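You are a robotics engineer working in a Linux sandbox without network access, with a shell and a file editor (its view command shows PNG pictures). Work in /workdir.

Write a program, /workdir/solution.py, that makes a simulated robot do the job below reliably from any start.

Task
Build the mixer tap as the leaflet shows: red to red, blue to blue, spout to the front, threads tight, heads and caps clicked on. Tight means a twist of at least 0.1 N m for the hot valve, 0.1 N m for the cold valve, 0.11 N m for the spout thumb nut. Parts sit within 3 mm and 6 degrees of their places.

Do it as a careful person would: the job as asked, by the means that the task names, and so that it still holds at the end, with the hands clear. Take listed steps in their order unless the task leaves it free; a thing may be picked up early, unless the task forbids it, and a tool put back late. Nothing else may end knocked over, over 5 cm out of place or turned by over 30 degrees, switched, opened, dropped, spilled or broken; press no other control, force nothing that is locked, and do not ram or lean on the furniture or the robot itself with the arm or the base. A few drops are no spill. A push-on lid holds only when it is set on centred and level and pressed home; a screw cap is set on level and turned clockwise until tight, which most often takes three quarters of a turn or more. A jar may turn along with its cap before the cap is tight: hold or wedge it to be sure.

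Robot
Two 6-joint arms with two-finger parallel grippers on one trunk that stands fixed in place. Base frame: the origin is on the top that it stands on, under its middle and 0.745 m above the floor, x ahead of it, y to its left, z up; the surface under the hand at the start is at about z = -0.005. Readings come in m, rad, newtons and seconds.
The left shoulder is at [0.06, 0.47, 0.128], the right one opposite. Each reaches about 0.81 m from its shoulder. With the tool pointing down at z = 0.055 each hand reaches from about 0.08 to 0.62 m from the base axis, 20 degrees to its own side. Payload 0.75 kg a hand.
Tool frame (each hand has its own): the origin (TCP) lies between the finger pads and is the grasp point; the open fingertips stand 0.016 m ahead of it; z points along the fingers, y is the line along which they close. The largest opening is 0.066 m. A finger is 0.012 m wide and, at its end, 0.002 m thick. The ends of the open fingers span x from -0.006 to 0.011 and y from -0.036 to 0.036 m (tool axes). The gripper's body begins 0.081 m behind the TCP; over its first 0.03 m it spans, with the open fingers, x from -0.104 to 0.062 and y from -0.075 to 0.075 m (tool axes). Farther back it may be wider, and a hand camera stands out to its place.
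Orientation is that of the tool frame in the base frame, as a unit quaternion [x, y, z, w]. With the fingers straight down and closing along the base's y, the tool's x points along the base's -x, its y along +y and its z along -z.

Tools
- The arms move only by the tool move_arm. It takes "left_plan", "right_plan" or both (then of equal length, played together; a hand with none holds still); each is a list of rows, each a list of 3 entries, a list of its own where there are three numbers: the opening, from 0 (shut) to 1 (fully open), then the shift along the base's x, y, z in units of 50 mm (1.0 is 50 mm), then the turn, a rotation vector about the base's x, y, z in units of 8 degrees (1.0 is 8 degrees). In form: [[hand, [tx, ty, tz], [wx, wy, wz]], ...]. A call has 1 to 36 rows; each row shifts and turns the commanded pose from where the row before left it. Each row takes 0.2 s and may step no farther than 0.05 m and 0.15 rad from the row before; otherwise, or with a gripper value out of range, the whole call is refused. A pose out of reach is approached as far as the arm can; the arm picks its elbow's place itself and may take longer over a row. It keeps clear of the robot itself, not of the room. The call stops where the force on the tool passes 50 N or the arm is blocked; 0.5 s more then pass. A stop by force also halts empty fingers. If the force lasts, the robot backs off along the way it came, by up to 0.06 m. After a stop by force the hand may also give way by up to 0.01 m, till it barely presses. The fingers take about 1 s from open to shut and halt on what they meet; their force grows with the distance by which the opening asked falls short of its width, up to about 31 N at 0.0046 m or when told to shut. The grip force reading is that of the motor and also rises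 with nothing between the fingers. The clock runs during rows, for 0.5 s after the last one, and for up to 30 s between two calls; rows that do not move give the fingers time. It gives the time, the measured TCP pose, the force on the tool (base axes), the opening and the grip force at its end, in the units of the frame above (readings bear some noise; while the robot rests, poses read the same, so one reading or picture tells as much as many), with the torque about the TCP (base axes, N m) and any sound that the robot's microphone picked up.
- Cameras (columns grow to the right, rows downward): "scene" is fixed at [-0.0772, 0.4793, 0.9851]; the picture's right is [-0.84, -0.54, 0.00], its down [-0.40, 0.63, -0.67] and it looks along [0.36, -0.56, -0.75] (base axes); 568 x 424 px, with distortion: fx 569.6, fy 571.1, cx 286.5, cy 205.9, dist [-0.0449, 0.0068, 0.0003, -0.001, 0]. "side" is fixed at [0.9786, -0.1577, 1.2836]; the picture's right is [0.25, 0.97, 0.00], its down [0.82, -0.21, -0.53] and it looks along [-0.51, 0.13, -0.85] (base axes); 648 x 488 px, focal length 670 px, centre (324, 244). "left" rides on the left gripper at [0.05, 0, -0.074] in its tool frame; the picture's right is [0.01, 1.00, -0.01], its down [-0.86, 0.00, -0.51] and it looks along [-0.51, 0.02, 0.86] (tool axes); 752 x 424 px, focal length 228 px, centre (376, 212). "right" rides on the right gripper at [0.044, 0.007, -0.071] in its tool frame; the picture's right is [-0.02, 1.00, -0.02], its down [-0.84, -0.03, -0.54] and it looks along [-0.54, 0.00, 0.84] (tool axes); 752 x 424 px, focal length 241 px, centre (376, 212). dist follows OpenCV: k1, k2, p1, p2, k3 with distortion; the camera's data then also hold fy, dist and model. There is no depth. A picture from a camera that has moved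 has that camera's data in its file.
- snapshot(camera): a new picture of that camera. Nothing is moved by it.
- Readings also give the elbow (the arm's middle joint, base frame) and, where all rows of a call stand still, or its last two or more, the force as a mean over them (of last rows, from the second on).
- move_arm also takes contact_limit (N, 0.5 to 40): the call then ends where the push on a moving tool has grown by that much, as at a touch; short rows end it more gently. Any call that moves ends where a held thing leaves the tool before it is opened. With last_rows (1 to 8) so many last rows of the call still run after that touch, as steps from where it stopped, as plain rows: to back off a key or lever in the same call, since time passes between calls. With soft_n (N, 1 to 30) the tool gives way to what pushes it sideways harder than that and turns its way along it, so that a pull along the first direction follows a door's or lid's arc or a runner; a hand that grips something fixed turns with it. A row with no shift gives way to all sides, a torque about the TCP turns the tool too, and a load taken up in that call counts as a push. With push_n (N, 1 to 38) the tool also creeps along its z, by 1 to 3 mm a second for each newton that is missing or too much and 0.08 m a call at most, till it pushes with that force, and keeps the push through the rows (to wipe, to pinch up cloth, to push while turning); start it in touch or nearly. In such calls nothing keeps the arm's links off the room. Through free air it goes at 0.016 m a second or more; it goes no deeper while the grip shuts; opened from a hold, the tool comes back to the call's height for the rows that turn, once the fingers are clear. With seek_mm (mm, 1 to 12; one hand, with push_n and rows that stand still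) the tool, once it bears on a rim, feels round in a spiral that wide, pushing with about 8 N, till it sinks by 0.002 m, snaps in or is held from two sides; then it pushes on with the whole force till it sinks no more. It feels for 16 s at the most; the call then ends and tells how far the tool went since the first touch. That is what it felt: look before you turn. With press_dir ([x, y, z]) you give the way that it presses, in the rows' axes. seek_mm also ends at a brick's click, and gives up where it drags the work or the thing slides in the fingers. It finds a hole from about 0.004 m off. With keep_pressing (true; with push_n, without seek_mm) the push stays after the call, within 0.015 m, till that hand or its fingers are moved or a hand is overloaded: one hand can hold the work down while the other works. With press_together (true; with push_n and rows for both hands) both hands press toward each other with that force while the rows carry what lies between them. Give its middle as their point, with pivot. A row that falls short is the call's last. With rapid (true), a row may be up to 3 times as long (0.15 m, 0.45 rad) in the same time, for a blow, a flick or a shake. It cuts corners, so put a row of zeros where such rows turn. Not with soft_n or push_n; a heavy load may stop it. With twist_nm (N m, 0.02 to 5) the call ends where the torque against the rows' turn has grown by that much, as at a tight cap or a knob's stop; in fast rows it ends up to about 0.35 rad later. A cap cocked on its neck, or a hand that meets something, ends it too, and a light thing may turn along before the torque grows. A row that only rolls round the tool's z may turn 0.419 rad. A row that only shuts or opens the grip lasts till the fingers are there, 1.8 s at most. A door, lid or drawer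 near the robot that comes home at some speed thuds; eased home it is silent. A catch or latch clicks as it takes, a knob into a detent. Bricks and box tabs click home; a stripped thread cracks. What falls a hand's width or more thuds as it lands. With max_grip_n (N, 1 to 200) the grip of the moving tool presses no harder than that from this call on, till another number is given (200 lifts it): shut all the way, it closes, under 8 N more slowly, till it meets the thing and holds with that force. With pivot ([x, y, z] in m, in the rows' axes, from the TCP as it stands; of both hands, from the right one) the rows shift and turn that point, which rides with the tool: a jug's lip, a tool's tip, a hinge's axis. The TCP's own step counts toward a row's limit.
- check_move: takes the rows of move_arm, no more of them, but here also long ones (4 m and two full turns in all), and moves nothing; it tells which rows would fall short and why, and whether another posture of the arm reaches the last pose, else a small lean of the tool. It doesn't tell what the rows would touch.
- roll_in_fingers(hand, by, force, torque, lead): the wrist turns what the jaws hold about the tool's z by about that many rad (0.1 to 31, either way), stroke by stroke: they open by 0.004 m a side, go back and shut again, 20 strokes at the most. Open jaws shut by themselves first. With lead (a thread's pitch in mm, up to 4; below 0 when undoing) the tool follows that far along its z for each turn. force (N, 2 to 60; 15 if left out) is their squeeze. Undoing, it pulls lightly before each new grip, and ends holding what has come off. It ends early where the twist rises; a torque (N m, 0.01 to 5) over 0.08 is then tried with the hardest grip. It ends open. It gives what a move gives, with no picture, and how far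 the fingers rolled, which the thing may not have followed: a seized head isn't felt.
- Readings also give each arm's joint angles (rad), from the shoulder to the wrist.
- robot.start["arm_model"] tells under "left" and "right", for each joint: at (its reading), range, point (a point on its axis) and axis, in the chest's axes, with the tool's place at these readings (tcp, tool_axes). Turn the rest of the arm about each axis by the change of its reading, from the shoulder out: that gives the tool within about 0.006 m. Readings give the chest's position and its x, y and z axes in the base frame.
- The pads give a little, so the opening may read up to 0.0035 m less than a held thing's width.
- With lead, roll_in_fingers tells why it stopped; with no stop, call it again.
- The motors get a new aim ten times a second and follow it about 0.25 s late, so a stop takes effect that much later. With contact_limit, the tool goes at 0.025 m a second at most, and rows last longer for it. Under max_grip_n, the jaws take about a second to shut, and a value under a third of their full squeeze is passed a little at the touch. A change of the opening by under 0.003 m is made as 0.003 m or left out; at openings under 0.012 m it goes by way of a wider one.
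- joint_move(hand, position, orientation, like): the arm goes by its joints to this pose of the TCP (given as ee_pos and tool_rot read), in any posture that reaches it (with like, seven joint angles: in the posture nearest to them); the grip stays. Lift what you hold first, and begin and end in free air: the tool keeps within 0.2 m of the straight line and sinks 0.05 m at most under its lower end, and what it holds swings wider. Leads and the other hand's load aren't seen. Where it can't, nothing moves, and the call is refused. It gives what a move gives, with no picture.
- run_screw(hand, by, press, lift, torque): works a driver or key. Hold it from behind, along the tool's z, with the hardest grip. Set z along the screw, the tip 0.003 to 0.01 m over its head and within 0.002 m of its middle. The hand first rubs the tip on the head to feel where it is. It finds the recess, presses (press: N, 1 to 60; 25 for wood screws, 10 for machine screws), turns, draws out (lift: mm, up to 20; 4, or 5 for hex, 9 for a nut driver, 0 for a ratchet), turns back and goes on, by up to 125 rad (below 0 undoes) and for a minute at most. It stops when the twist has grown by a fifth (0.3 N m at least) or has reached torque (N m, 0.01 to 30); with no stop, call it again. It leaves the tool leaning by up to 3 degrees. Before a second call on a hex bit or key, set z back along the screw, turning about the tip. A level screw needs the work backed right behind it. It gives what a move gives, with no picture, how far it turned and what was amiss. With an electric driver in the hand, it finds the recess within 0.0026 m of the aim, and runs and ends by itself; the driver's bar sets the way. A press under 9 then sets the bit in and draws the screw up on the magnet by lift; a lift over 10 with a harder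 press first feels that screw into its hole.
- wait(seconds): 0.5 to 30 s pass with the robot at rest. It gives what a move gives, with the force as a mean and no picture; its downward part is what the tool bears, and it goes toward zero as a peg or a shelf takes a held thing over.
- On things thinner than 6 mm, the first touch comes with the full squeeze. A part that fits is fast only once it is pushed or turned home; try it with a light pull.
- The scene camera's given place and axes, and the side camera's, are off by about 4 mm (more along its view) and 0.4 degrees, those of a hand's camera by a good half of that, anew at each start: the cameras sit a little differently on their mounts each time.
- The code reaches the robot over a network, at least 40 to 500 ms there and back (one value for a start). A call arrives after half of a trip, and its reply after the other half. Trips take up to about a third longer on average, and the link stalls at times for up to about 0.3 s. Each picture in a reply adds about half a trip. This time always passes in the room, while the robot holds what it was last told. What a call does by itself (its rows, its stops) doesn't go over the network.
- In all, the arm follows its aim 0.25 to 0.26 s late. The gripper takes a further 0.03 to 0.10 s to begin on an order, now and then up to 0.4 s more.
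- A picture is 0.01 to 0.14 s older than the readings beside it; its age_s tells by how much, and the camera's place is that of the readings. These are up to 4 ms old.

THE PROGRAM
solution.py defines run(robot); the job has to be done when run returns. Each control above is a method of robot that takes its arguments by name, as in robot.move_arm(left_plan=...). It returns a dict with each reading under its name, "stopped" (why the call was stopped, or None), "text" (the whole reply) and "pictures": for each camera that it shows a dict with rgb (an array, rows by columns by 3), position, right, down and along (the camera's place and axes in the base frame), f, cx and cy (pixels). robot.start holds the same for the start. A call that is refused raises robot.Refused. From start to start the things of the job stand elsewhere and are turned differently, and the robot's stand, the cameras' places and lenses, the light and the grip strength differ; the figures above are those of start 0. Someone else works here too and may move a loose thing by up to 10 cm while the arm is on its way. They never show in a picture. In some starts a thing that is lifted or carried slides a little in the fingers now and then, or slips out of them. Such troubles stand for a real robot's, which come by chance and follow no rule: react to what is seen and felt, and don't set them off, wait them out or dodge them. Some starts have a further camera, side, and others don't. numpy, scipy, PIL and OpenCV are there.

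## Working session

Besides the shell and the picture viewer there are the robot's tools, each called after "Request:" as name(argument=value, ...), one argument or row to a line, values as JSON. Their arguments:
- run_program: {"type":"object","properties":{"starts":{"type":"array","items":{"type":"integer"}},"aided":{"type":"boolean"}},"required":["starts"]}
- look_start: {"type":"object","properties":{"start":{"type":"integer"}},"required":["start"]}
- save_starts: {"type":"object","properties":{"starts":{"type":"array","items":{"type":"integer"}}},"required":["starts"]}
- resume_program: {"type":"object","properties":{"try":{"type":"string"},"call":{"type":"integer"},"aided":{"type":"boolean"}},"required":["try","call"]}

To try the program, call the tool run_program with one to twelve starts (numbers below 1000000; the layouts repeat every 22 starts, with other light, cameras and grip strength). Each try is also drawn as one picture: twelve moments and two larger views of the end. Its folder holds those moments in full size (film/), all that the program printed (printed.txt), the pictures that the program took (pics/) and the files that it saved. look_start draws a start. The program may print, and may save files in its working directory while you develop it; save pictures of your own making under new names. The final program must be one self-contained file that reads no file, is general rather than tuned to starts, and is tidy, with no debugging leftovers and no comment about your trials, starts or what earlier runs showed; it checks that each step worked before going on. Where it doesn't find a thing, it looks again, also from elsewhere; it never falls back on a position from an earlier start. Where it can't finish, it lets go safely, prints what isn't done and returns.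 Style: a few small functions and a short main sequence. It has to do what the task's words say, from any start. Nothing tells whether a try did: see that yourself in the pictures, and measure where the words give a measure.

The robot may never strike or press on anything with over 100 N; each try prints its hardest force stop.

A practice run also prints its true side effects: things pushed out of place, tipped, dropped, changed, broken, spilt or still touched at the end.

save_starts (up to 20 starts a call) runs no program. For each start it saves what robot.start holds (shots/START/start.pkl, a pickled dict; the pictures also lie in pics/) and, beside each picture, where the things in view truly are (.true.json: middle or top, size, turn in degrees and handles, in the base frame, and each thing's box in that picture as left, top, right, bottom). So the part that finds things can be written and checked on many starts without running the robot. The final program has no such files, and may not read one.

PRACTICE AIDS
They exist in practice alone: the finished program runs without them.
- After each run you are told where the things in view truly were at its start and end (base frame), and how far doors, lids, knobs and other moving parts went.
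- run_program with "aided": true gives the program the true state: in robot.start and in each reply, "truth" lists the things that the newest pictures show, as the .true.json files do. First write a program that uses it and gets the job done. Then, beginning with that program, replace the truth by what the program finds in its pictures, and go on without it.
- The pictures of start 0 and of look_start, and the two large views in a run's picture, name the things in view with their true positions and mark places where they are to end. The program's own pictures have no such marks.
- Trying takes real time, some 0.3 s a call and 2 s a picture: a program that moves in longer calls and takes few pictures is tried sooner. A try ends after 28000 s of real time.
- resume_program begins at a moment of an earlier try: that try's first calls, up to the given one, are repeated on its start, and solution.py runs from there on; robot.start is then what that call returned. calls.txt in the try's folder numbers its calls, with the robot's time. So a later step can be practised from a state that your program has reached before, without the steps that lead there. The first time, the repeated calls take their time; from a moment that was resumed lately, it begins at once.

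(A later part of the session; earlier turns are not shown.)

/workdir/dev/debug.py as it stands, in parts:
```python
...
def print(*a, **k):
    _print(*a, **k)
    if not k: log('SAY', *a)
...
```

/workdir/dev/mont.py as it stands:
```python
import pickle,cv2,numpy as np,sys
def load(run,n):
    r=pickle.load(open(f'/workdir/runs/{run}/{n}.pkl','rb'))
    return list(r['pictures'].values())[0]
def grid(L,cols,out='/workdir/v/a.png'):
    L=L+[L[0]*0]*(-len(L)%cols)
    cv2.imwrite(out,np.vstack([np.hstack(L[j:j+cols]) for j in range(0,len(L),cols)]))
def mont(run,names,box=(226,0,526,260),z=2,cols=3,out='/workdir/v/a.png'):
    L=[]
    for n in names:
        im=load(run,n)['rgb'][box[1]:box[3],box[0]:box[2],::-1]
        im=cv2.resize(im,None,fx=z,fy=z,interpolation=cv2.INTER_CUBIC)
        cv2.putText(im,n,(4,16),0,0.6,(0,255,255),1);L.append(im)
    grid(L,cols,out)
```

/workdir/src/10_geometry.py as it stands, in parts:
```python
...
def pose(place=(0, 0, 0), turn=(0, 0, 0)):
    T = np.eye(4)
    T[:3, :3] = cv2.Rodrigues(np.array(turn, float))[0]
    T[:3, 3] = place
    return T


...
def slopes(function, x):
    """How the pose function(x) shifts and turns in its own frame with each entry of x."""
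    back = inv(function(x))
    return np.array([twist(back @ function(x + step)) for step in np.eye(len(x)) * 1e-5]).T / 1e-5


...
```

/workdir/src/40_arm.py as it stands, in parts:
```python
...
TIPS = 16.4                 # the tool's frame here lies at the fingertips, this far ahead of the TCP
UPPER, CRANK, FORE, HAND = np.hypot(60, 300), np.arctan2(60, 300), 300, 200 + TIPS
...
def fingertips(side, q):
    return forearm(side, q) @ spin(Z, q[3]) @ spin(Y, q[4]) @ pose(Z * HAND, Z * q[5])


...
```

```bash
cd /workdir && cat src/60_parts.py src/70_work.py
```

```text
# ---------------------------------------------------------------- finding the parts

def all_ways(count, *turns):
    return [spin(Z, 2 * np.pi * way / count) @ turn for way in range(count) for turn in turns]


UPRIGHT = [pose()]
LEANING = all_ways(18, pose((-7.5, 0, 2), -Y * 33 * DEG))
LYING = all_ways(24, *(spin(Y, tilt * DEG) for tilt in (62, 88, 103)))
SPRAWLED = all_ways(36, spin(X, 90 * DEG), spin(Y, -13 * DEG), spin(X, -90 * DEG))
TIPPED = all_ways(4, *(spin(Y, tilt * DEG) for tilt in (20, 32, 44))) + LYING + [DOWN]  # first: off the board's edge


@dataclass(eq=False)
class Part:
    name: str
    shape: Shape
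    seat: np.ndarray            # its pose in the finished tap
    proud: float                # how far above that it is let go
    rise: float                 # how far above that it meets what guides it
    hold: float                 # the height on its axis at which it is gripped
    depth: float                # how far the fingertips reach beyond that
    width: float
    fasten: callable = None
    colour: tuple = None
    aside: float = 0            # how far off its axis it is gripped
    peg: np.ndarray = None      # its pose on the board's peg for it
    rests: list = field(default_factory=lambda: UPRIGHT)    # how it mostly lies
    falls: list = field(default_factory=lambda: TIPPED)     # how else it may
    pose: np.ndarray = None
    in_hand: np.ndarray = None
    wobble: float = 0           # by how many degrees in_hand may be off
    misses: list = field(default_factory=list)  # where it was looked for in vain

    def __post_init__(self):
        self.handle = np.array([self.aside, 0, self.hold])
        self.stands = self.rests is UPRIGHT and not self.aside
        self.gape = self.width + (9 if self.aside else 12)
        self.stops = self.rests[1::9] or UPRIGHT + LYING[1::9]  # how it can be put down

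    def lies_at(self, T, height):
        """Whether it lies on the axis of the pose T, within that height of it."""
        if self.pose is None or T is None:
            return False
        miss = inv(T) @ self.pose
        return bool(norm(miss[:2, 3]) < 5 and abs(miss[2, 3]) < height and lean(miss) < 12 * DEG)


def kit():
    """The parts in the leaflet's order."""
    def stack(name, colour, y):
        return [Part(name + " seal", SEAL, pose((0, y, 94.3)), 4.5, 0, 2, 4.5, 4.7, centre, aside=16.6,
                     peg=pose((-100, y / 0.9, 8)), falls=LEANING[::2]),
                Part(name + " valve", valve_shape(colour), pose((0, y, 83.4)), 5, 9, 25.5, 6, 28.5, tighten, colour, rests=LYING, falls=UPRIGHT),
                Part(name + " shroud", SHROUD, pose((0, y, 99.4)), 0, 26, 12, 7, 42),
                Part(name + " head", head_shape(colour), pose((0, y, 121.7)), 5.3, 17, 15, 8, 46, press, colour),
                Part(name + " cap", cap_shape(colour), pose((0, y, 148.7)), 1.3, 4, 11, 4, 20.5, press, colour)]

    return [*(part for pair in zip(stack("hot", RED, 90), stack("cold", BLUE, -90)) for part in pair),
            Part("bearing", BEARING, pose(Z * 89.6), 3, 42, 2.5, 4, 38, peg=pose((-50, -262, 8)), falls=LEANING[::2]),
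            Part("spout", SPOUT, pose(Z * 94.6), 0, 40, 26, 9, 36, swivel,
                 peg=pose((100, 64, 0.6), Z * 90 * DEG) @ spin(Y, -2 * DEG), rests=SPRAWLED, falls=[]),
            Part("thumb nut", NUT, pose(Z * 134.6), 7.5, 5, 8.5, 5.5, 32.5, tighten)]


def spots(bench, views, colour):
    """Places with that colour, or with edges all ways round, that no known thing accounts for; the clearest first."""
    ground = np.moveaxis(np.mgrid[-330.0:330:3, -480:480:3, :1], 0, -1).reshape(-1, 3)
    ground[:, 2] = floor(ground) + 12
    known, tensor, weights = bench.obstacles(), 0, 1e-6
    for view in views:
        shown = view.sample(cv2.erode(view.clear, np.ones((5, 5))), ground) > 0
        shown[shown] = ~hidden(ground[shown], view.T[:3, 3], known)
        weight = (shown * (200 / norm(ground - view.T[:3, 3], axis=1)) ** 4).reshape(220, -1)
        top = view.sample(cv2.GaussianBlur(view.log, (0, 0), 1), ground).reshape(220, -1, 3)
        dx, dy = np.gradient(top, axis=(0, 1))
        products = np.dstack([(a * b).sum(2) for a, b in ((dx, dx), (dx, dy), (dy, dy))])
        tensor += products / (products[..., ::2].sum(2, keepdims=True) + 0.015) * weight[..., None]
        tensor += (tinted(top, colour or ANY) * weight)[..., None] * (2, 0, 2)
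        weights += weight
    xx, xy, yy = cv2.split(cv2.GaussianBlur(tensor / (weights + 0.03)[..., None], (0, 0), 5))
    roundness = (xx + yy - np.hypot(xx - yy, 2 * xy)) / 2
    peaks = (roundness == cv2.dilate(roundness, np.ones((9, 9)))) & (roundness > 0.04)
    peaks = np.flatnonzero(peaks.ravel() & (distance(ground, known) > 1))
    return ground[peaks[np.argsort(-roundness.flat[peaks])[:16]]]


def nearest_views(views, place, known):
    """The views that show the ground round this place, the best first."""
    def worth(view):
        points = place + RING[::6] * 18
        shown = view.sample(view.clear, points) & ~hidden(points, view.T[:3, 3], known)
        return (shown.mean() - 0.5) / norm(view.T[:3, 3] - place) ** 2

    return sorted((view for view in views if worth(view) > 0), key=worth, reverse=True)


def refine(shape, T, spread, views, known):
    """The pose near T that fits all the views."""
    for view in views[::-1]:
        found, information, quality = view.track([(shape, T)], known, T, spread)
        if quality > 0.3:
            T, spread = found, inv(inv(spread) + information) + doubt(T, (0.5, 0.5, 0.5), [wobble(T) / 2] * 3)
    return T


def recognise(part, place, families, views, known):
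    """The best fit from each family of like poses round a place: how well the views bear it out, and the pose."""
    def likeness(poses, blur, others):
        T = poses[len(poses) // 2]
        scores = [view.scores(view.edges([(part.shape, T)], others, T), poses, blur) for view in views[:2]]
        scores += [view.overlaps(part.shape, part.colour, mask, poses) for view, mask in zip(views, masks)]
        return np.mean(scores, 0) * (1 - 0.09 * lean(T) * part.stands)

    views = nearest_views(views, place, known)[:3]
    masks = [view.paint(part.colour, place, known) for view in views[:2] if part.colour]
    if not views or masks and np.sum(masks) < 20:
        return []
    guesses = sorted((max(zip(likeness(poses, 2, []), poses), key=by_score) for poses in families), key=by_score)
    play = np.full(3, 1 if part.stands else 4)
    found = [refine(part.shape, T, doubt(T, (2, 2, 2), play * wobble(T)), views, known) for _, T in guesses[-8:]]
    trust = 0.75 ** sum(norm((miss - place)[:2]) < 25 for miss in part.misses)
    return [(trust * likeness(T[None], 1, known)[0], T) for T in found]


def on_its_foot(T):
    return lean(T) < 8 * DEG and abs(T[2, 3] - floor(T[:3, 3])) < 3.5


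def has_room(shape, T, known):
    points = apply(T, skin(shape))
    if lean(T) < 8 * DEG and not on_its_foot(T):
        return False
    return distance(points, known).min() > -4 and distance((points + points.mean(0)) / 2, known).min() > 0


def identify(bench, part, places, views, turns):
    """How well the part fits at best, resting at any of the places with any of the turns; and that pose."""
    known, fits = bench.obstacles(), [(0, None)]
    grid = poses_of(np.mgrid[-24:25:2.5, -24:25:2.5, :1, :1, :1, :1].reshape(6, -1).T)
    centred = pose(-Z * skin(part.shape).mean(0))
    for place in places[distance(places, known) > 1]:
        families = (resting(part.shape, grid @ pose(place) @ turn @ centred) for turn in turns)
        fits += [fit for fit in recognise(part, place, families, views, known) if has_room(part.shape, fit[1], known)]
    return max(fits, key=by_score)


def sort_out(bench, views):
    """Finds the parts that lie about. The plainest come first, so that they no longer mislead."""
    loose = [part for part in bench.parts if part.peg is None and part.pose is not part.seat]
    for part in loose:
        part.pose = None
    for enough, part in product((0.42, 0.33), sorted(loose, key=lambda part: (not part.colour, len(part.rests), -part.width))):
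        if part.pose is None:
            score, T = identify(bench, part, spots(bench, views, part.colour), views, part.rests)
            part.pose = T if score > enough else None
    shrouds = [part for part in loose if part.shape is SHROUD and part.pose is not None]
    for part, T in zip(shrouds, sorted((part.pose for part in shrouds), key=lambda T: -T[1, 3])):
        part.pose = T


def take_stock(bench):
    pictures = bench.robot.start["pictures"]
    bench.state[:5] = max(find_board(pictures[name]) for name in ("scene", "side") if name in pictures)[1]
    for part in bench.parts:
        part.pose = part.peg
    sort_out(bench, list(bench.survey(0)))


def search(bench, part):
    """Looks all over the bench for a part that is not where it was thought to be."""
    views = list(bench.survey(12))
    if len(part.misses) > 1:
        sort_out(bench, views)
    part.pose = None
    fits = [identify(bench, part, spots(bench, views, part.colour)[:3 + len(part.misses)], views, part.rests + part.falls)]
    for T, turns in ((part.peg, UPRIGHT + LEANING * bool(part.aside)), (pose(Z * part.proud) @ part.seat, UPRIGHT)):
        if T is not None:
            fits += recognise(part, apply(T, Z * (part.hold + 9)), (T @ turns)[:, None], views, bench.obstacles())
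    score, T = max(fits, key=by_score)
    if score < 0.15:
        raise Trouble("it is nowhere to be seen")
    part.pose = T


# ---------------------------------------------------------------- choosing arm and grasp

def awkwardness(arm, T, rise, opening, bodies):
    """How badly the tool's pose T suits the arm, which comes down to it by `rise`; and the joint angles for it."""
    if T[2, 2] > 0.25:
        return np.inf, PARKED
    costs = []
    for roll in (-1.5, 1.5):
        q = arm.solve(T, PARKED + np.eye(6)[3] * roll)
        both = np.array([q, arm.solve(pose(Z * rise) @ T, q)])
        beyond = np.maximum(LOWEST + (0, 0, 0.1, 0, 0, 0) - both, both - HIGHEST).clip(0).sum()
        straight = 30 * (0.5 - np.abs(both[:, 4])).clip(0).max() + 10 * max(1 - q[2], 0) ** 2
        costs.append((150 * beyond + straight + 0.15 * (q[3] ** 2 + q[5] ** 2), q))
    cost, q = min(costs, key=by_score)
    if cost > 60:
        return 10 * cost, q
    points = gripper(opening) / arm.bench.state[4]
    gaps, back = distance(apply(T, points) + np.outer((0, 19, 38), Z)[:, None], bodies).min(0), -points[:, 2]
    cost += sum(4 * np.exp(-(norm(q - failure) / 0.5) ** 2) for failure in arm.failures)
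    cost += 0.3 * np.exp(-gaps / (1.5 + 0.03 * back)).clip(0, 100).sum() + (0.06 * back - gaps).clip(0).max()
    return cost + (lean(T @ arm.mount @ DOWN) / (55 * DEG)) ** 2, q


def stance(arm, part, T, in_hand, rise):
    """The best of the tool's poses round the axis of the part at T: its cost and joint angles."""
    bodies, options = arm.bench.obstacles(part), []
    for turn in [0] if part.shape.tubes or part.aside and lean(T) > 10 * DEG else range(0, 360, 15):
        tool = T @ spin(Z, turn * DEG) @ inv(in_hand)
        if part.aside or abs(tool[2, 1]) < 0.75:
            cost, q = awkwardness(arm, tool, rise, part.gape, bodies)
            options.append((cost + 30 * tool[2, 1] ** 2 * (not part.aside), q))
    return min(options, key=by_score, default=(np.inf, PARKED))


def grasps(part):
    """Poses of the part in the fingers that are worth trying."""
    if part.aside:
        upright = spin(Y, -0.65 * min(lean(part.pose), 33 * DEG))  # so that the inner finger clears the peg
        return [pose((2.5, 0, -part.depth), Z * turn * DEG) @ DOWN @ upright @ pose(-part.handle) for turn in (-90, 90)]
    poses = [pose((2.5, 0, -part.depth), Y * tilt * DEG) @ DOWN @ pose(-part.handle, Z * turn * DEG)
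             for tilt in range(-170, 181, 10) if abs(abs(tilt) - lean(part.pose) / DEG) < 55
             for turn in range(0, 360 if part.shape.tubes else 1, 15)]
    return [T for T in poses if distance(gripper(part.width + 16), [(Shape(tubes=part.shape.tubes), T)]).min() > 8]


def plan(bench, part, goal, rise):
    """The least awkward way to pick a part up and put it at the goal: cost, arm, grasp and the joint angles to pick with."""
    T, options = part.pose, [(np.inf, None, None, None)]
    if not part.shape.tubes:
        T = T @ spin(Z, np.arctan2(T[2, 1], T[2, 0])) if lean(T) > 10 * DEG else pose(T[:3, 3])
    for arm, in_hand in product(bench.arms, grasps(part)):
        cost, q = stance(arm, part, T, in_hand, 30)
        cost += 6 * abs(lean(DOWN @ in_hand) - lean(T)) / part.depth ** 0.5
        if cost < min(options, key=by_score)[0]:
            options.append((cost + stance(arm, part, goal, in_hand, rise + 10)[0], arm, in_hand, q))
    return min(options, key=by_score)


def stops(bench, part):
    """Some poses in which to put a part down on clear ground: between the arms, and to either side."""
    ground, known = np.mgrid[-330.0:130:10, -400:401:10, :1].reshape(3, -1).T, bench.obstacles(part)
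    ground[:, 2] = floor(ground)
    level = np.ptp(floor(ground[:, None] + RING[::9] * 35), axis=1) == 0
    ground = ground[level & (distance(ground[:, None] + RING[::9] * 30 + Z * 30, known).min(1) > 29)]
    places = [ground[norm(ground - on_board(bench.state, pose(wish))[:3, 3], axis=1).argmin()]
              for wish in ((130, 0, 0), (350, 250, 0), (350, -250, 0))]
    poses = [resting(part.shape, pose(place) @ turn @ pose(-Z * part.hold)) for place, turn in product(places, part.stops)]
    return [T for T in poses if has_room(part.shape, T, known)]


def route(bench, part):
    """Where to take a part next: to its seat or, if no one grasp serves for that, to a place to grip it anew."""
    seat = pose(Z * part.proud) @ part.seat
    cost, *how = plan(bench, part, seat, part.rise)
    options = [(cost + 15 * (part.stands and lean(part.pose) > 10 * DEG), *how, seat, part.rise)]
    for stop in stops(bench, part) if options[0][0] > 12 else []:
        cost, *how = plan(bench, part, stop, 0)
        cost += 3 + 4 * lean(stop)
        if cost < min(options, key=by_score)[0]:
            options.append((cost + plan(bench, replace(part, pose=stop), seat, part.rise)[0], *how, stop, 0))
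    cost, *how = min(options, key=by_score)
    if cost > 150:
        part.pose = None
        raise Trouble("no hand can get at it")
    return how


# ---------------------------------------------------------------- handling the parts

def facing(T, like):
    """The pose T of a round part, spun about its axis to be most like another."""
    return T @ spin(Z, heading(inv(T) @ like))


def wobble(T):
    """By how many degrees a part's pose may be off: one that stands upright is surely level."""
    return 0.3 if lean(T) < 6 * DEG else 2.5


def sight(arm, part, shifts, turn):
    """Looks at a part that the hand does not hold, and corrects its pose."""
    view, T, others = arm.look(), part.pose, arm.bench.obstacles(part)
    fits = [view.track([(part.shape, T)], others, T, doubt(T, shifts, [turn] * 3)) for _ in range(2 + int(turn))]
    part.pose, _, quality = max(fits, key=itemgetter(2))
    if quality < max(0.42 - 0.07 * len(part.misses), 0.25):
        part.pose, part.misses = None, [*part.misses, apply(T, skin(part.shape).mean(0))]
        raise Trouble("it is not where it should be")
    if part.stands and on_its_foot(part.pose):
        part.pose = pose(part.pose[:3, 3])


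def approach(arm, part, in_hand, q, opening):
    """Brings the open fingers round a part."""
    def grasp():
        return (part.pose if part.shape.tubes else facing(part.pose, planned @ in_hand)) @ inv(in_hand)

    planned, turn = arm.tool(q), wobble(part.pose)
    up = (Z - planned[:3, 1] * planned[2, 1]) / norm(planned[:2, 1])
    arm.bench.make_way(arm)
    arm.jaws = WIDE
    arm.travel(arm.reach(pose(Z * 20) @ planned @ pose(-Z * 35), q))
    sight(arm, part, (4, 4, 1), turn)
    arm.jaws = opening
    arm.glide(pose(up * 22) @ grasp())
    sight(arm, part, (1.5, 1.5, 0.7), turn / 2)
    arm.glide(pose(up * 8) @ grasp())
    if norm((arm.tool() - grasp())[:3, 3]) > 17:
        raise Trouble("something is in the hand's way")
    arm.creep(grasp()[:3, 3], 1, up)


def tip_up(bench, part):
    """Tips a seal up till it leans on its peg, which frees its wall; gripped across, it would squash once off the peg."""
    def option(arm, T):
        (before, q), (after, _) = (awkwardness(arm, T @ step @ inv(across), 30, 52, bodies) for step in (pose(), way[-1]))
        return before + after + min(stance(arm, part, T @ way[-1], wall, 30)[0] for wall in grasps(part)), arm, q

    across, bodies = pose((2.5, 0, -3)) @ DOWN, bench.obstacles(part)
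    way = [pose((-slide, 0, lift), -Y * angle * DEG) for angle, slide, lift in
           ((8, -0.3, 2.5), (16, 0.5, 5), (22, 2.3, 6), (25, 6.2, 5.5), (32, 8.5, 2.8), (32, 4.5, 1.8))]
    _, arm, q = min((option(arm, part.peg @ spin(Z, turn * DEG)) for arm in bench.arms for turn in range(0, 360, 15)), key=by_score)
    approach(arm, part, across, q, 52)
    arm.grip(0, max_grip_n=200)
    tool, start = arm.tool(), facing(part.peg, arm.tool() @ across)
    for step in way:
        arm.glide(start @ step @ inv(start) @ tool, free=False)
    part.pose = arm.tool() @ inv(tool) @ start
    withdraw(arm)
    sight(arm, part, (3, 3, 1.5), 7)


def pick(arm, part, in_hand):
    arm.grip(0, max_grip_n=200)
    if not arm.holds(part):
        raise Trouble("the fingers missed it")
    start = arm.tool()
    part.in_hand = inv(start) @ (part.pose if part.shape.tubes else facing(part.pose, start @ in_hand))
    part.in_hand[1, 3] += apply(in_hand - part.in_hand, part.handle)[1]
    on_peg, part.wobble = part.lies_at(part.peg, 4), wobble(part.pose)
    arm.load, arm.bench.sounds, part.pose, part.misses = part, "", None, []
    for _ in range(4 * on_peg):
        arm.inch(np.r_[0.6 * (start - arm.tool())[:2, 3], 3])
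    arm.glide(pose(Z * 45) @ start, 6)


def inspect(arm, part, shift=1, slides=(0, 3)):
    """Looks how the part sits in the fingers, where it may have slid."""
    def trial(slide):
        turns = part.wobble * shift + (part.wobble + 1) * slide * np.array([bool(part.aside), 1, 0])
        spread = doubt(part.in_hand, (shift + slide, 0.4, shift + slide), turns)
        found, _, quality = view.track([(part.shape, T)], [], T @ pose(part.handle), spread)
        return quality - 0.03 * slide, inv(arm.tool()) @ found @ pose(-part.handle)

    if not arm.holds(part):
        raise Trouble("it left the fingers")
    view = arm.look()
    T = arm.tool() @ part.in_hand
    part.in_hand = max((0.3, part.in_hand), *map(trial, slides), key=by_score)[1]


def place(arm, part, goal, rise):
    """Carries the held part to the goal, the last `rise` of the way down by feel."""
    def over(height):
        return pose(Z * height) @ (goal if part.shape.tubes else facing(goal, planned @ part.in_hand)) @ inv(part.in_hand)

    def down_to(height):
        return goal[:3, 3] + Z * height - arm.tool()[:3, :3] @ part.in_hand[:3, 3]

    inspect(arm, part)
    q = stance(arm, part, goal, part.in_hand, rise + 10)[1]
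    planned = arm.tool(q)
    arm.travel(arm.reach(over(rise + 35), q))
    enough = np.clip(rise - 5, 2.5, 9.5) if rise else 8
    for _ in range(3):
        inspect(arm, part)
        arm.glide(over(rise + 14))
        arm.creep(down_to(rise + 6), 1.5)
        inspect(arm, part, 0.5, [0])
        arm.creep(down_to(rise + 1), 0.5)
        arm.sink(down_to(0))
        while rise and arm.tool()[2, 3] > down_to(enough)[2] and arm.feel_round(arm.tool()):
            arm.sink(np.r_[arm.tool()[:2, 3], down_to(0)[2]])
        if arm.tool()[2, 3] < down_to(enough)[2]:
            return let_go(arm, part)
        arm.glide(over(rise + 20), free=False)
    raise Trouble("it does not go in")


def let_go(arm, part):
    part.pose, arm.load = arm.tool() @ part.in_hand, None
    height = part.pose[2, 3]
    withdraw(arm)
    sight(arm, part, (2, 2, 3), 3)
    part.pose[2, 3] = min(part.pose[2, 3], height)


def withdraw(arm):
    arm.grip(min(WIDE, arm.opening + 16))
    arm.glide(pose(Z * 20) @ arm.tool() @ pose(-Z * 20), free=False)


def move(bench, part):
    """Brings a part one step nearer to its seat."""
    if part.pose is None:
        search(bench, part)
    elif part.aside and part.lies_at(part.peg, 4):
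        tip_up(bench, part)
    else:
        arm, in_hand, q, goal, rise = route(bench, part)
        approach(arm, part, in_hand, q, part.gape)
        pick(arm, part, in_hand)
        place(arm, part, goal, rise)


# ---------------------------------------------------------------- fastening

def hover(bench, part, height, roll, opening):
    """Brings the fingertips of the nearer arm down to a height on the axis of a part's seat."""
    T = pose(part.seat[:3, 3] + Z * height) @ DOWN
    arm = max(bench.arms, key=lambda arm: arm.solve(T, PARKED)[2])
    T = T @ spin(Z, roll - arm.solve(T, PARKED)[5])
    bench.make_way(arm)
    arm.jaws = opening
    arm.travel(arm.reach(pose(Z * (part.proud + 25)) @ T, PARKED))
    arm.look()
    descend(arm, T)
    return arm, T


def descend(arm, T):
    arm.glide(pose(Z * 7) @ T)
    if not arm.look().located:
        raise Trouble("the tap is not where it was")
    arm.creep(T[:3, 3], 1)


def bear_on(bench, part, opening, force):
    """Presses on a part till it snaps or the force is reached, and feels whether it is down on its seat."""
    top = skin(part.shape)[:, 2].max()
    arm, T = hover(bench, part, top + part.proud + 2, 0, opening)
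    heard = bench.sounds.count("snap")
    for _ in range(30):
        arm.nudge(-Z * 3)
        if bench.sounds.count("snap") > heard or arm.force[2] > force or norm(arm.force) > 45:
            break
    height = arm.tool()[2, 3] - top - part.seat[2, 3]
    arm.glide(pose(Z * 25) @ T, free=False)
    return height


def press(bench, part):
    """Presses a part till it clicks; if it stays high, it is set on anew for the next try."""
    for _ in range(2):
        height = bear_on(bench, part, max(part.width - 24, 6), 44)
        if "snap" in bench.sounds.rpartition("pop")[2] and abs(height) < 3:
            return
    if height > 3:
        move(bench, part)
    raise Trouble("it did not click home")


def centre(bench, part):
    """Brings a seal over its collar by closing the fingers on the equally wide port below it, and presses it down."""
    for roll in (-0.8, 0.8):
        arm, _ = hover(bench, part, -2.5, roll, 54)
        arm.grip(0, max_grip_n=8)
        withdraw(arm)
    if abs(bear_on(bench, part, 30.5 * bench.state[4], 22)) > 2.5:
        raise Trouble("it is not down on the port")


def tighten(bench, part):
    """Screws a part in stroke by stroke, till two strokes running end well above the twist that counts as tight."""
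    def turn(angle):
        arm.play([arm.aim + np.eye(6)[5] * angle * share / 3 for share in (1, 2, 3)])
        torques.append(arm.torque[2])
        return arm.torque[2] - np.median(torques)

    arm, T = hover(bench, part, part.hold + 6, -2.5, part.width + 18)
    torques, tight = [], 0
    for _ in range(6):
        turn(0.06)  # with open fingers, this reads the wrist's own friction
    for stroke in range(18):
        descend(arm, T @ pose(Z * min(5 + stroke / 2, 8.5), Z * 0.36))
        start = arm.q
        arm.grip(0, max_grip_n=200)
        if not arm.holds(part):
            raise Trouble("it is not on its thread")
        tight = tight + 1 if any(turn(0.12 if tight else 0.28) > 0.18 for _ in range(15)) else 0
        arm.grip(part.width + 18)
        arm.follow(np.linspace(arm.q, arm.reach(pose(Z * 9) @ arm.tool(start), start), 17)[1:])
        if tight == 2:
            withdraw(arm)
            if bear_on(bench, part, 0, 18) > 2.8:
                raise Trouble("it jams above its seat")
            return
    raise Trouble("it does not get tight")


def bearing_of(arm, part):
    """Looks which way the seated spout points."""
    def likeness(angle):
        T = part.seat @ spin(Z, angle)
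        edges = view.edges([(Shape(tubes=part.shape.tubes), T)], others, T)
        return view.scores(edges, T[None], 1)[0] * len(edges) ** 0.5

    view, others = arm.look(), arm.bench.obstacles(part)
    angle = max(np.arange(-72, 72, 0.5) * DEG, key=likeness)
    if likeness(angle) < 4:
        raise Trouble("its tube is not to be seen")
    return angle


def swivel(bench, part):
    """Leads the spout to the front by its tube."""
    def option(arm, T, angle):
        (before, q), (after, _) = (awkwardness(arm, spin(Z, way) @ T, 40, 34, bench.obstacles(part)) for way in (angle, 0))
        return before + after, arm, q, T

    def over_tube(shares, angle):
        forks = [part.seat @ pose(BEND[1] + share * (BEND[2] - BEND[1]) - Z * 7, Z * turn) @ DOWN
                 for share in shares for turn in (0, np.pi)]
        _, arm, q, T = min((option(arm, T, angle) for arm in bench.arms for T in forks), key=by_score)
        bench.make_way(arm)
        arm.jaws = WIDE
        arm.travel(arm.reach(pose(Z * 45, Z * angle) @ T, q))
        return arm, T

    for _ in range(4):
        angle = bearing_of(over_tube([0.2], 0)[0], part)
        if abs(angle) < 2.7 * DEG:
            return
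        part.pose = part.seat @ spin(Z, angle)
        arm, T = over_tube([0.2, 0.55, 0.9], angle)
        arm.jaws = 34
        descend(arm, spin(Z, angle) @ T)
        arm.grip(19)
        for way in np.linspace(angle, 0, int(abs(angle) / 0.15) + 3)[1:]:
            arm.glide(spin(Z, way) @ T, free=False)
        arm.creep(T[:3, 3] + Y * np.sign(angle), 0.7)
        part.pose = part.seat
        withdraw(arm)
    raise Trouble("it does not point to the front")
```

```bash
cd /workdir && cat src/80_main.py; cat mk.sh; cat dev/x5.py
```

```text
# ---------------------------------------------------------------- the job

def works(name, step, *arguments, tries=1):
    """Runs a step and tells whether it worked."""
    for _ in range(tries):
        try:
            step(*arguments)
            return True
        except Trouble as trouble:
            print(f"{name}: {trouble}")
    return False


def mount(bench, part):
    """Brings a part to its seat from wherever it is, and fastens it."""
    for _ in range(5):
        if part.lies_at(pose(Z * part.proud) @ part.seat, np.clip(part.rise - 4, 6, 11)):
            if part.fasten:
                part.fasten(bench, part)
            part.pose = part.seat
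            return
        move(bench, part)
    raise Trouble("it does not stay on its seat")


def recover(bench, part):
    """Frees the hands after a failed step, and looks what has become of the part; if still held, it is put down."""
    for arm in bench.arms_out():
        arm.failures.append(arm.q)
        arm.note_sag(0, 0.006)
        arm.jump(arm.q - arm.sag)
        if arm.load and arm.holds(part):
            place(arm, part, min(stops(bench, part), key=lambda T: stance(arm, part, T, part.in_hand, 10)[0] + 10 * lean(T)), 0)
        else:
            arm.load = None
            withdraw(arm)
            if part.pose is not None:
                arm.grip(WIDE)
                sight(arm, part, (3, 3, 3), 5)


def install(bench, part):
    for arm in bench.arms:
        arm.failures = []
    for _ in range(8):
        if works(part.name, mount, bench, part):
            return True
        if not works(part.name, recover, bench, part, tries=4):
            break
    return False


def run(robot):
    bench = Bench(robot, kit())
    left = [*bench.parts, bench.parts[-2]]  # the nut may drag the spout along
    if works("first look", take_stock, bench, tries=3):
        while left and install(bench, left[0]):
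            left.pop(0)
    works("clearing the hands", bench.make_way, tries=3)
    print("Not done: " + ", ".join(part.name for part in bench.parts if part in left) if left else "The tap is built.")
#!/bin/sh
# mk.sh [experiment] : builds solution.py with the practice hooks
cd /workdir; cat src/[1-9]*.py $1 dev/debug.py > solution.py; python -m py_compile solution.py
def run(robot):
    bench = resumed(robot,'040_start14',189); arm=bench.arms[1]; part=bench.parts[1]; arm.read(robot.start)
    arm.look();tel(part)
    arm.grip(0,max_grip_n=200);arm.look();tel(part)
    arm.glide(pose(Z*12)@arm.tool());arm.look();tel(part)
    withdraw(arm);arm.look();tel(part)
```

```bash
cd /workdir && cat dev/debug.py; cat dev/t22.py; cat dev/t45.py; cat dev/t47.py; cat dev/t44.py; cat dev/ed.py; cat dev/r.sh; ls; ls runs 2>/dev/null | tail -20
```

```text
# ================= practice only
import pickle, time, traceback
np.set_printoptions(precision=1, suppress=True, linewidth=220)
_LOG = open('log.txt', 'w'); _T0 = time.time(); _N = dict(pic=0, call=0, t=0); _TRUTH = {}; _MOVES = []
def log(*a): print('%4d %5.0fs' % (_N['call'], _N['t']), *a, file=_LOG, flush=True)
def P6(T): t = twist(T); return '[%.1f %.1f %.1f | %.1f %.1f %.1f]' % (*t[:3], *t[3:] / DEG)
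def PA(T): return 'none' if T is None else '[%.1f %.1f %.1f lean %.1f to %.0f]' % (*T[:3, 3], lean(T) / DEG, np.arctan2(T[1, 2], T[0, 2]) / DEG)
_B=[]; _CK=open('ck.pkl','wb')
def resumed(robot, run, call):
    f=open('/workdir/runs/%s/ck.pkl'%run,'rb')
    while True:
        c=pickle.load(f)
        if c[0]==call: break
    b=Bench(robot,kit()); b.state,b.spread=c[1:3]; _N['call']=call
    for a,d in zip(b.arms,c[3]):
        vars(a).update(d); a.load=None if a.load is None else b.parts[a.load]
    for p,d in zip(b.parts,c[4]): p.pose,p.in_hand=d[:2]
    return b
class Spy:
    def __init__(s, r): s._r = r; s.start = r.start; s.Refused = r.Refused
    def __getattr__(s, n):
        def f(**k):
            if _B:
                b=_B[0]; pickle.dump((_N['call'], b.state, b.spread, [{k:(b.parts.index(v) if k=='load' and v else v) for k,v in vars(a).items() if k not in('bench','reply')} for a in b.arms], [(p.pose,p.in_hand,p.seat) for p in b.parts]), _CK); _CK.flush()
            _N['call'] += 1
            try: r = getattr(s._r, n)(**k)
            except s.Refused as e: _N['call'] -= 1; log('REFUSED', n, e); raise
            odd = [l for l in r['text'].split('\n') if not l.startswith(('time_s', 'left_', 'right_', 'chest', 'stops so far', 'left joints allow', 'right joints allow'))]
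            _N['t'] = r.get('time_s', _N['t'])
            if (odd or r['stopped']) and n != 'snapshot' or 'heard' in r['text']: log('   !', n, odd)
            if n == 'snapshot': _TRUTH['t'] = r.get('truth'); _TRUTH['pic'] = r['pictures'][k['camera']]
            return r
        return f
def wrapm(cls, name):
    def deco(f):
        g = globals() if cls is None else None
        old = g[name] if g else getattr(cls, name)
        new = lambda *a, **k: f(old, *a, **k)
        if g: g[name] = new
        else: setattr(cls, name, new)
    return deco
@wrapm(View, 'track')
def _(old, v, b, o, T, S):
    r = old(v, b, o, T, S); v.info = (inv(T) @ r[0], r[2]); return r
@wrapm(Arm, 'look')
def _(old, a):
    v = old(a); _N['pic'] += 1; v.n = _N['pic']; v.truth = _TRUTH['t']
    pic = dict(_TRUTH['pic']); pic['rgb'] = cv2.imencode('.jpg', pic['rgb'][:, :, ::-1], [cv2.IMWRITE_JPEG_QUALITY, 98, cv2.IMWRITE_JPEG_SAMPLING_FACTOR, cv2.IMWRITE_JPEG_SAMPLING_FACTOR_444])[1]
    pickle.dump(dict(pic=pic, T=v.T, clear=np.packbits(v.clear), located=v.located, truth=v.truth, state=a.bench.state.copy(), tool=a.tool(), arm=a.name, q=a.q,
                     opening=a.opening, poses=[p.pose for p in a.bench.parts]), open('v%03d.pkl' % v.n, 'wb'))
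    log('  look', v.n, a.name, 'q %.2f' % v.info[1], P6(v.info[0]), 'tool', a.tool()[:3, 3])
    return v
_run = run
def run(robot):
    pickle.dump({k: v for k, v in robot.start.items() if k != 'pictures'}, open('start.pkl', 'wb'))
    try: _run(Spy(robot))
    except Exception: log('CRASH', traceback.format_exc())
    finally: pickle.dump(_MOVES, open('moves.pkl', 'wb')); log('END real %.0f s, cpu %.0f s' % (time.time() - _T0, time.process_time()))
def true_board(truth):
    b=[t for t in truth if t['name']=='mixer body'][0];s=b['size'][0]/.2338
    return np.array([b['centre'][0]*1e3,b['centre'][1]*1e3,b['centre'][2]*1e3-75.2*s,(b['yaw']+90)*DEG,s])
def tell(word):
    T = _TRUTH.get('t') or []
    if any(t['name'] == 'mixer body' for t in T): _TRUTH['b'] = true_board(T)
    for t in T:
        if t['name'].endswith(word) and 'b' in _TRUTH:
            c = on_board(_TRUTH['b'], pose(np.array(t['centre']) * 1e3))[:3, 3]
            log('  TRUE', t['name'], c, 'foot %.1f' % (c[2] - t['size'][2] * 500 / _TRUTH['b'][4]), 'tilt', t['tilt'], 'yaw', t['yaw'], {k: v for k, v in t.items() if k not in ('name', 'centre', 'size', 'yaw', 'tilt', 'foot_top_z', 'box')})
@wrapm(View, 'track')
def _(old, v, *a):
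    r = old(v, *a); _TRUTH['q0'] = _TRUTH.get('q', 0); _TRUTH['q'] = r[2]; _TRUTH.setdefault('qs', []).append(r[2]); return r
@wrapm(None, 'plan')
def _(old, *a):
    r = old(*a); _TRUTH.setdefault('costs', []).append(round(r[0], 1)); return r
@wrapm(None, 'route')
def _(old, b, p):
    t = time.time(); _TRUTH['costs'] = []; T = p.pose; r = old(b, p); log('PLAN', p.name, PA(T), 'cost', *_TRUTH['costs'], r[0].name, 'hand', PA(DOWN @ r[1]), 'q', r[2], 'to', PA(r[3]), '%.1fs' % (time.time() - t)); return r
def tel(part, label='TRUE'):
    T = _TRUTH.get('t') or []; tell('xx')
    if 'b' not in _TRUTH: return
    at = (part.seat if part.pose is None else part.pose)[:2, 3]; word = part.name.split()[-1]
    C = [(on_board(_TRUTH['b'], pose(np.array(t['centre']) * 1e3))[:3, 3], t) for t in T if t['name'].endswith(word) and (not part.colour or t['name'][:3] == part.name[:3])]
    if C:
        c, t = min(C, key=lambda c: norm(c[0][:2] - at)); log(label, part.name, c, 'foot %.1f' % (c[2] - t['size'][2] * 500 / _TRUTH['b'][4]), 'tilt', t['tilt'], 'yaw %.0f' % (t['yaw'] + 90 - _TRUTH['b'][3] / DEG))
@wrapm(None, 'install')
def _(old, b, p):
    r = old(b, p); log('DONE' if r else 'FAILED', p.name); tel(p, 'FINAL'); return r
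@wrapm(None, 'move')
def _(old, b, p):
    try: old(b, p)
    finally: tel(p)
@wrapm(None, 'identify')
def _(old, b, p, places, views, turns):
    t = time.time(); r = old(b, p, places, views, turns); log('IDENT', p.name, len(places), len(turns), '%.2f' % r[0], PA(r[1]), '%.0fs' % (time.time() - t)); return r
@wrapm(None, 'search')
def _(old, b, p):
    old(b, p); log('FOUND', p.name, PA(p.pose))
@wrapm(None, 'bear_on')
def _(old, b, p, *a):
    _TRUTH['f'] = 0; r = old(b, p, *a); log('PRESS', p.name, '%.1f' % r, 'F %.0f' % _TRUTH['f'], b.sounds); return r
@wrapm(None, 'bearing_of')
def _(old, a, p):
    r = old(a, p); log('BEARING %.1f' % (r / DEG)); tel(p); return r
_print = print
def print(*a, **k):
    _print(*a, **k)
    if not k: log('SAY', *a)
@wrapm(None, 'sight')
def _(old, a, p, *r):
    T = p.pose
    try: return old(a, p, *r)
    finally: log('  sight', PA(T), '->', PA(p.pose), 'q %.2f' % max(_TRUTH['qs'][-2 - int(r[1]):]), p.name); note(a, p, T if p.pose is None else p.pose)
def note(a, p, T):
    f = 'v%03d.pkl' % _N['pic']; d = pickle.load(open(f, 'rb')); d['poses'][a.bench.parts.index(p)] = T; pickle.dump(d, open(f, 'wb'))
@wrapm(None, 'inspect')
def _(old, a, p, *r):
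    T = p.in_hand
    try: return old(a, p, *r)
    finally:
        log('  inspect', PA(DOWN @ T), '->', PA(DOWN @ p.in_hand), 'q %.2f %.2f' % (_TRUTH['q0'], _TRUTH['q']), 'open %.1f' % a.opening, 'at', PA(a.tool() @ p.in_hand))
        note(a, p, a.tool() @ p.in_hand)
_TRAIL = []
@wrapm(Arm, 'nudge')
def _(old, a, *r, **k):
    q0, a0, l0 = a.q, a.aim, a.sag.copy(); x = old(a, *r, **k); _TRAIL.append(a.tool()[:3, 3]); _MOVES.append((a.side, _N['call'], q0, a0, a.aim, a.q, l0)); return x
@wrapm(Arm, 'creep')
def _(old, a, g, *r, **k):
    _TRAIL[:] = [a.tool()[:3, 3]]; x = old(a, g, *r, **k); log('  creep', ' | '.join('%.1f %.1f %.1f' % tuple(p - g) for p in _TRAIL)); return x
@wrapm(Arm, 'grip')
def _(old, a, *r, **k):
    old(a, *r, **k); log('  grip', '%.1f' % r[0], k, '-> %.1f' % a.opening, a.reply[a.name + '_gripper_force'], 'tool', a.tool()[:3, 3], 'scale %.3f' % a.bench.state[4])
@wrapm(Arm, 'sink')
def _(old, a, h, *r, **k):
    g = h; _TRAIL[:] = [a.tool()[:3, 3]]; x = old(a, h, *r, **k); log('  sink', ' | '.join('%.1f %.1f %.1f' % tuple(p - g) for p in _TRAIL)); return x
@wrapm(Bench, '__init__')
def _(old, b, *r):
    old(b, *r); _B[:] = [b]
_ROLL = []; _K = open('k.txt', 'w')
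@wrapm(Arm, 'play')
def _(old, a, aims, **k):
    d = aims[-1] - a.aim; old(a, aims, **k)
    _TRUTH['f'] = max(_TRUTH.get('f', 0), a.force[2]); print(a.side, *np.r_[a.q, a.aim, a.force, a.torque].round(5), file=_K, flush=True)
    if not d[:5].any() and d[5]: _ROLL.append('%.0f' % (100 * a.torque[2]))
    elif _ROLL: log('ROLL', ' '.join(_ROLL)); _ROLL.clear()
@wrapm(Arm, 'feel_round')
def _(old, a, T):
    n = _N['call']; r = old(a, T); log('  FEEL', r, _N['call'] - n, (a.tool() - T)[:3, 3]); return r
from d2 import *
np.set_printoptions(precision=0)
class Rb: pass
def offline(run,ns):
    r=Rb();r.start=pickle.load(open(run+'/start.pkl','rb'));b=Bench(r,kit());V=[loadv(run,n) for n in ns];b.state=V[-1].d['state'];return b,V
if __name__=='__main__':
  seen=set()
  for run in sorted(glob.glob('/workdir/runs/*'))[::-1]:
    s=run.split('start')[1]
    if s in seen or not glob.glob(run+'/v008.pkl') or not glob.glob(run+'/start.pkl'): continue
    try: b,V=offline(run,range(1,9))
    except Exception as e: continue
    if not V[-1].d['truth'] or V[-1].d['tool'][2,3]<150: continue
    seen.add(s)
    for p in b.parts: p.pose=p.peg
    tr={}
    for v in V:
        try: tb=true_board(v.d['truth'])
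        except IndexError: pass
    for v in V:
        for t in v.d['truth']:
            c=on_board(tb,pose(np.array(t['centre'])*1e3))[:3,3]
            if t['name'].split()[-1] in('shroud','valve','head','cap','nut'): tr[t['name']+('+' if 'shroud' in t['name'] and c[1]>0 else '')]=c
    P=spots(b,V);out=[]
    for n,c in sorted(tr.items()):
        d=norm(P[:,:2]-c[:2],axis=1);out.append('%d:%.0f'%(d.argmin(),d.min()) if d.min()<22 else 'MISS '+n)
    print(s,len(P),*out)
from t22 import *
L=[]
for run,ns in (('045_start22',(2,4,7,9)),('045_start26',(2,4))):
  V=[loadv(run,n) for n in range(1,11)]
  t=[t for v in V for t in v.d['truth'] if t['name']=='mixer tap leaflet'][0];s=V[-1].d['state']
  T=on_board(s,pose(np.array(t['centre'])*1e3-Z*132.5,Z*(t['yaw']+90)*DEG));print(t,T[:3,3])
  C=np.array([(-96.5,-210,0),(-96.5,210,0),(84,210,265),(84,-210,265)])/s[4]
  S=Shape(lines=[(a,b,Z,ANY) for a,b in zip(C,np.roll(C,1,0))]+[(c,c*(1,1,0),X,ANY) for c in C[2:]])
  for n in ns: v=V[n-1];L.append(draw(v,[(v.edges([(S,T)],[],pose(),6),pose())],1,None,str(n)))
grid(L,2)
from t44 import *
np.set_printoptions(precision=0)
run='/workdir/runs/'+sys.argv[1];f=open(run+'/ck.pkl','rb');b=restore(sys.argv[1],int(sys.argv[3]))
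while True:
    c=pickle.load(f)
    if c[0]>=int(sys.argv[4]): break
    if c[0]>=int(sys.argv[3]):
        d=c[3][int(sys.argv[2])];b.state=c[1];print(c[0],'q',d['q'][[1,2,4]]*1e3,'q-aim',(d['q']-d['aim'])[[1,2,4]]*1e3,'sag',d['sag'][[1,2,4]]*1e3,'z %.1f'%b.arms[int(sys.argv[2])].tool(d['q'])[2,3],d['force'])
from t22 import *
np.set_printoptions(precision=2)
def restore(run,call):
    run='/workdir/runs/'+run;r=Rb();r.start=pickle.load(open(run+'/start.pkl','rb'));b=Bench(r,kit());f=open(run+'/ck.pkl','rb')
    while True:
        c=pickle.load(f)
        if c[0]==call: break
    b.state,b.spread=c[1:3]
    for a,d in zip(b.arms,c[3]): vars(a).update(d); a.load=None if a.load is None else b.parts[a.load]
    for p,d in zip(b.parts,c[4]): p.pose,p.in_hand=d[:2]
    return b
if __name__=='__main__':
  for c in range(int(sys.argv[3]),int(sys.argv[4])):
    b=restore(sys.argv[1],c);a=b.arms[int(sys.argv[2])];print(c,a.q,a.aim,a.tool()[:3,3].round(1),a.force,a.opening)
def sub(f,*pairs):
    f='/workdir/'+f; s=open(f).read()
    for a,b in zip(pairs[::2],pairs[1::2]):
        if isinstance(a,tuple):
            i=s.index(a[0]); j=s.index(a[1],i+1) if a[1] else len(s); s=s[:i]+b+s[j:]
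        else:
            assert s.count(a)==1,(s.count(a),a); s=s.replace(a,b)
    open(f,'w').write(s)
#!/bin/bash
# r.sh RUN FROM TO [pattern] [width]
awk -v a=$2 -v b=$3 '$1>=a && $1<=b' /workdir/runs/$1/log.txt | grep -E "${4:-.}" | sed -E 's/^ *([0-9]+) +[0-9]+s/\1/; s/  */ /g; s/\{\}//; s/(look [0-9]+ [a-z]+ q [0-9.]+) \[[^]]*\]/\1/' | cut -c1-${5:-260}
__pycache__
dev
mk.sh
pics
runs
shots
solution.py
src
start0
v
041_start17
042_start14
043_start11
043_start12
043_start13
043_start14
043_start16
043_start8
044_start11
044_start13
044_start16
044_start19
044_start20
044_start8
045_start20
045_start22
045_start24
045_start25
045_start26
045_start27
```

```bash
cd /workdir/dev && cat t46.py; cat d2.py | head -60; python t46.py 045 2>&1 | head -40
```

```text
import numpy as np,glob,sys
np.set_printoptions(precision=0,suppress=True,linewidth=200)
for run in sorted(glob.glob('/workdir/runs/'+sys.argv[1]+'*')):
    K=np.loadtxt(run+'/k.txt');out=[]
    for s in (1,-1):
        k=K[K[:,0]==s];q,a=k[:,1:7],k[:,7:13];dq=np.diff(q,axis=0);e=(q-a)[1:]*1e3;small=np.abs(dq).max(1)<0.1
        for j in (0,1,2,4):
            up=e[small&(dq[:,j]>0.003),j];dn=e[small&(dq[:,j]<-0.003),j]
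            out.append('%3.0f±%-2.0f'%((np.median(dn)+np.median(up))/2,(np.median(dn)-np.median(up))/2))
        out.append('|')
    print(run[-11:],*out)
import sys,pickle,glob,json,time
for f in sorted(glob.glob('/workdir/src/[1-9]*.py')): exec(compile(open(f).read(),f,'exec'))
from mont import grid
np.set_printoptions(precision=2,suppress=True,linewidth=200)
def draw(v,sets,z=2,box=None,text=''):
    im=cv2.resize(v.rgb[:,:,::-1].clip(0,255).astype(np.uint8),None,fx=z,fy=z,interpolation=cv2.INTER_CUBIC)
    for (e,T),col in zip(sets,[(0,255,0),(255,0,255),(255,255,0),(0,255,255)]*9):
        for u,w in (v.project(e,T)[0]+.5)*z-.5: cv2.circle(im,(int(u*8),int(w*8)),6,col,-1,cv2.LINE_AA,3)
    if box: im=np.pad(im,((600,600),(600,600),(0,0)))[600+box[1]*z:600+box[3]*z,600+box[0]*z:600+box[2]*z].copy()
    cv2.putText(im,text,(4,14),0,0.5,(0,255,255),1)
    return im
def true_board(truth):
    b=[t for t in truth if t['name']=='mixer body'][0];s=b['size'][0]/.2338
    return np.array([b['centre'][0]*1e3,b['centre'][1]*1e3,b['centre'][2]*1e3-75.2*s,(b['yaw']+90)*DEG,s])
def loadv(run,n):
    if not run.startswith('/'): run=sorted(glob.glob(f'/workdir/runs/*{run}'))[-1]
    d=pickle.load(open(f'{run}/v{n:03d}.pkl','rb'));pic=d['pic'];pic['rgb']=cv2.imdecode(pic['rgb'],1)[:,:,::-1]
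    v=View(pic,d['T']);v.clear=np.unpackbits(d['clear'])[:v.clear.size].reshape(v.clear.shape);v.d=d;v.located=d['located'];v.n=n;return v
045_start20   1±4   13±5    5±8    4±-0 |  -0±4    8±0    7±6    2±0  |
045_start22   0±5    7±-2  11±11   0±4  |   1±5   17±10   8±9    2±1  |
045_start24  -0±6   15±7   11±9    2±0  |  -1±3   15±9   10±6    0±1  |
045_start25   0±5   13±5    7±6    2±1  |  -0±3   14±8    6±6    3±0  |
045_start26   1±5    9±2    6±8    3±1  |  -0±3    8±1    7±8    3±1  |
045_start27   0±5   18±11   7±9    1±2  |   0±4   15±9   10±9    2±0  |
```

```bash
cd /workdir/dev && grep -E "SAY|DONE|FAILED" ../runs/045_start25/log.txt | head -40
```

```text
 140   201s DONE hot seal
 250   335s DONE cold seal
 411   556s SAY hot valve: it is not on its thread
 450   601s SAY hot valve: it is not on its thread
 520   687s DONE hot valve
 526   696s SAY cold valve: it is not where it should be
 755  1008s DONE cold valve
 793  1057s DONE hot shroud
 838  1114s DONE cold shroud
 889  1180s DONE hot head
 971  1288s DONE cold head
1131  1506s SAY hot cap: it does not go in
1338  1779s SAY hot cap: it does not go in
1420  1881s DONE hot cap
1475  1950s DONE cold cap
1526  2014s DONE bearing
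1574  2072s DONE spout
1877  2489s DONE thumb nut
1880  2492s DONE spout
1882  2497s SAY The tap is built.
```

```bash
cd /workdir/dev && cat > t48.py <<'E'
from d2 import *
np.set_printoptions(precision=1)
def grav(q):
    a=q[1]+CRANK; b=q[1]+q[2]; T=fingertips(1,np.r_[0,q[1:]])
    return np.array([np.sin(a),np.sin(b),T[0,2]])
for run in sorted(glob.glob('/workdir/runs/'+sys.argv[1]+'*')):
    K=np.loadtxt(run+'/k.txt')
    for s in (1,-1):
        k=K[K[:,0]==s];q,a=k[:,1:7],k[:,7:13];tau=[]
        for r in k:
            f=lambda v:fingertips(s,v)@pose(-Z*TIPS);T=f(r[1:7]);J=np.kron(np.eye(2),T[:3,:3])@slopes(f,r[1:7]);J[:3]/=1e3
            tau.append(J.T@r[13:19])
        tau=np.array(tau);G=np.array([grav(x) for x in q]);out=[]
        for j in (0,1,2,4):
            A=np.c_[(q-a)[:,j],G,np.ones(len(q))];w=np.ones(len(q))
            for it in range(8):
                c=np.linalg.lstsq(A*w[:,None],tau[:,j]*w,rcond=None)[0];r=tau[:,j]-A@c;sg=1.5*np.median(abs(r));w=1/np.sqrt(1+(r/sg/2)**2)
            out.append('j%d K%.0f sag%s r%.1f'%(j,c[0],-c[1:]/c[0]*1e3,sg/c[0]*1e3))
        print(run[-11:],s,*out)
E
python t48.py 045
```

```text
045_start20 1 j0 K41 sag[-1.6  4.8  1.  -3. ] r7.2 j1 K10 sag[  61.  -161.     8.9  188.8] r148.5 j2 K221 sag[  2.1  28.    5.7 -18.2] r5.4 j4 K-30 sag[  -4.6 -171.4    1.8  141.6] r-56.4
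045_start20 -1 j0 K33 sag[ 1.2 -3.1 13.8  1.9] r7.2 j1 K62 sag[17.3  8.7 10.8  3.7] r12.6 j2 K196 sag[  2.1  22.1   8.8 -12.8] r5.1 j4 K-11 sag[ 33.7 -38.3 -53.6  11.4] r-61.5
045_start22 1 j0 K40 sag[ -2.1  45.    0.4 -43.7] r6.7 j1 K90 sag[ 17.2  90.   34.9 -75.2] r18.9 j2 K244 sag[ -0.5  19.6  14.  -10.9] r3.2 j4 K-64 sag[17.8 -8.5 19.5 -0.6] r-15.9
045_start22 -1 j0 K30 sag[ -2.2  11.7  20.7 -10.3] r6.6 j1 K72 sag[ -1.2 -48.3  -5.4  57.2] r17.1 j2 K214 sag[-5.5  2.3  2.4  6.6] r3.6 j4 K-84 sag[ 23.8  44.7   8.9 -45.3] r-11.3
045_start24 1 j0 K46 sag[  3.5  10.7  16.9 -12.7] r6.3 j1 K42 sag[15.1 20.9 -0.6 -2.7] r26.3 j2 K180 sag[  3.1  41.6   7.5 -29.2] r7.0 j4 K-2 sag[ -173.2 -1546.4  -626.2  1372.6] r-504.8
045_start24 -1 j0 K40 sag[ 0.9 -4.8 -4.4  3. ] r7.8 j1 K12 sag[ 28.  -30.9  -1.7  47.2] r90.4 j2 K111 sag[ 16.4  50.1   8.7 -36.8] r14.7 j4 K-38 sag[-48.2 -71.1 -14.9  75.6] r-37.7
045_start25 1 j0 K53 sag[ 1.   3.3  8.6 -3.4] r5.7 j1 K40 sag[26.2 19.4 12.2  0.7] r35.6 j2 K67 sag[-12.   77.6  31.9 -47.7] r41.3 j4 K30 sag[   8.6  171.7  -59.5 -141.6] r64.7
045_start25 -1 j0 K34 sag[-0.5 -5.3 -6.4  4.7] r10.0 j1 K54 sag[40.2  2.3  6.1  3.1] r21.1 j2 K176 sag[1.8 7.3 1.1 0.6] r8.6 j4 K13 sag[  -7.9  139.4  129.5 -118. ] r106.1
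045_start26 1 j0 K38 sag[-1.7 -2.3  2.8  2.4] r7.8 j1 K75 sag[ 25.4  64.7   4.1 -49.9] r14.7 j2 K188 sag[ -2.1  26.4   5.4 -16.1] r8.4 j4 K-30 sag[   3.5 -157.2   -5.2  139.1] r-43.5
045_start26 -1 j0 K38 sag[ 1.7  6.5 -2.3 -6.3] r7.2 j1 K72 sag[ 16.5  27.1   7.9 -12.1] r10.6 j2 K170 sag[-2.7 17.4  4.8 -7.2] r6.8 j4 K11 sag[  -0.8  141.6   41.9 -108.9] r64.5
045_start27 1 j0 K53 sag[  1.1  64.  -39.1 -62.5] r5.8 j1 K-22 sag[ -17.4   88.9 -372.1  -69.9] r-55.6 j2 K222 sag[  1.   23.8  -4.7 -13.4] r7.8 j4 K-12 sag[   2.2  -75.3 -273.7    4.6] r-145.4
045_start27 -1 j0 K42 sag[  2.3  14.4  -5.8 -14.8] r8.5 j1 K33 sag[25.1 16.  -3.  -3.1] r38.3 j2 K195 sag[ -0.4  29.3   1.2 -16.7] r7.8 j4 K5 sag[  20.9 1090.7 -138.5 -970.5] r302.0
```

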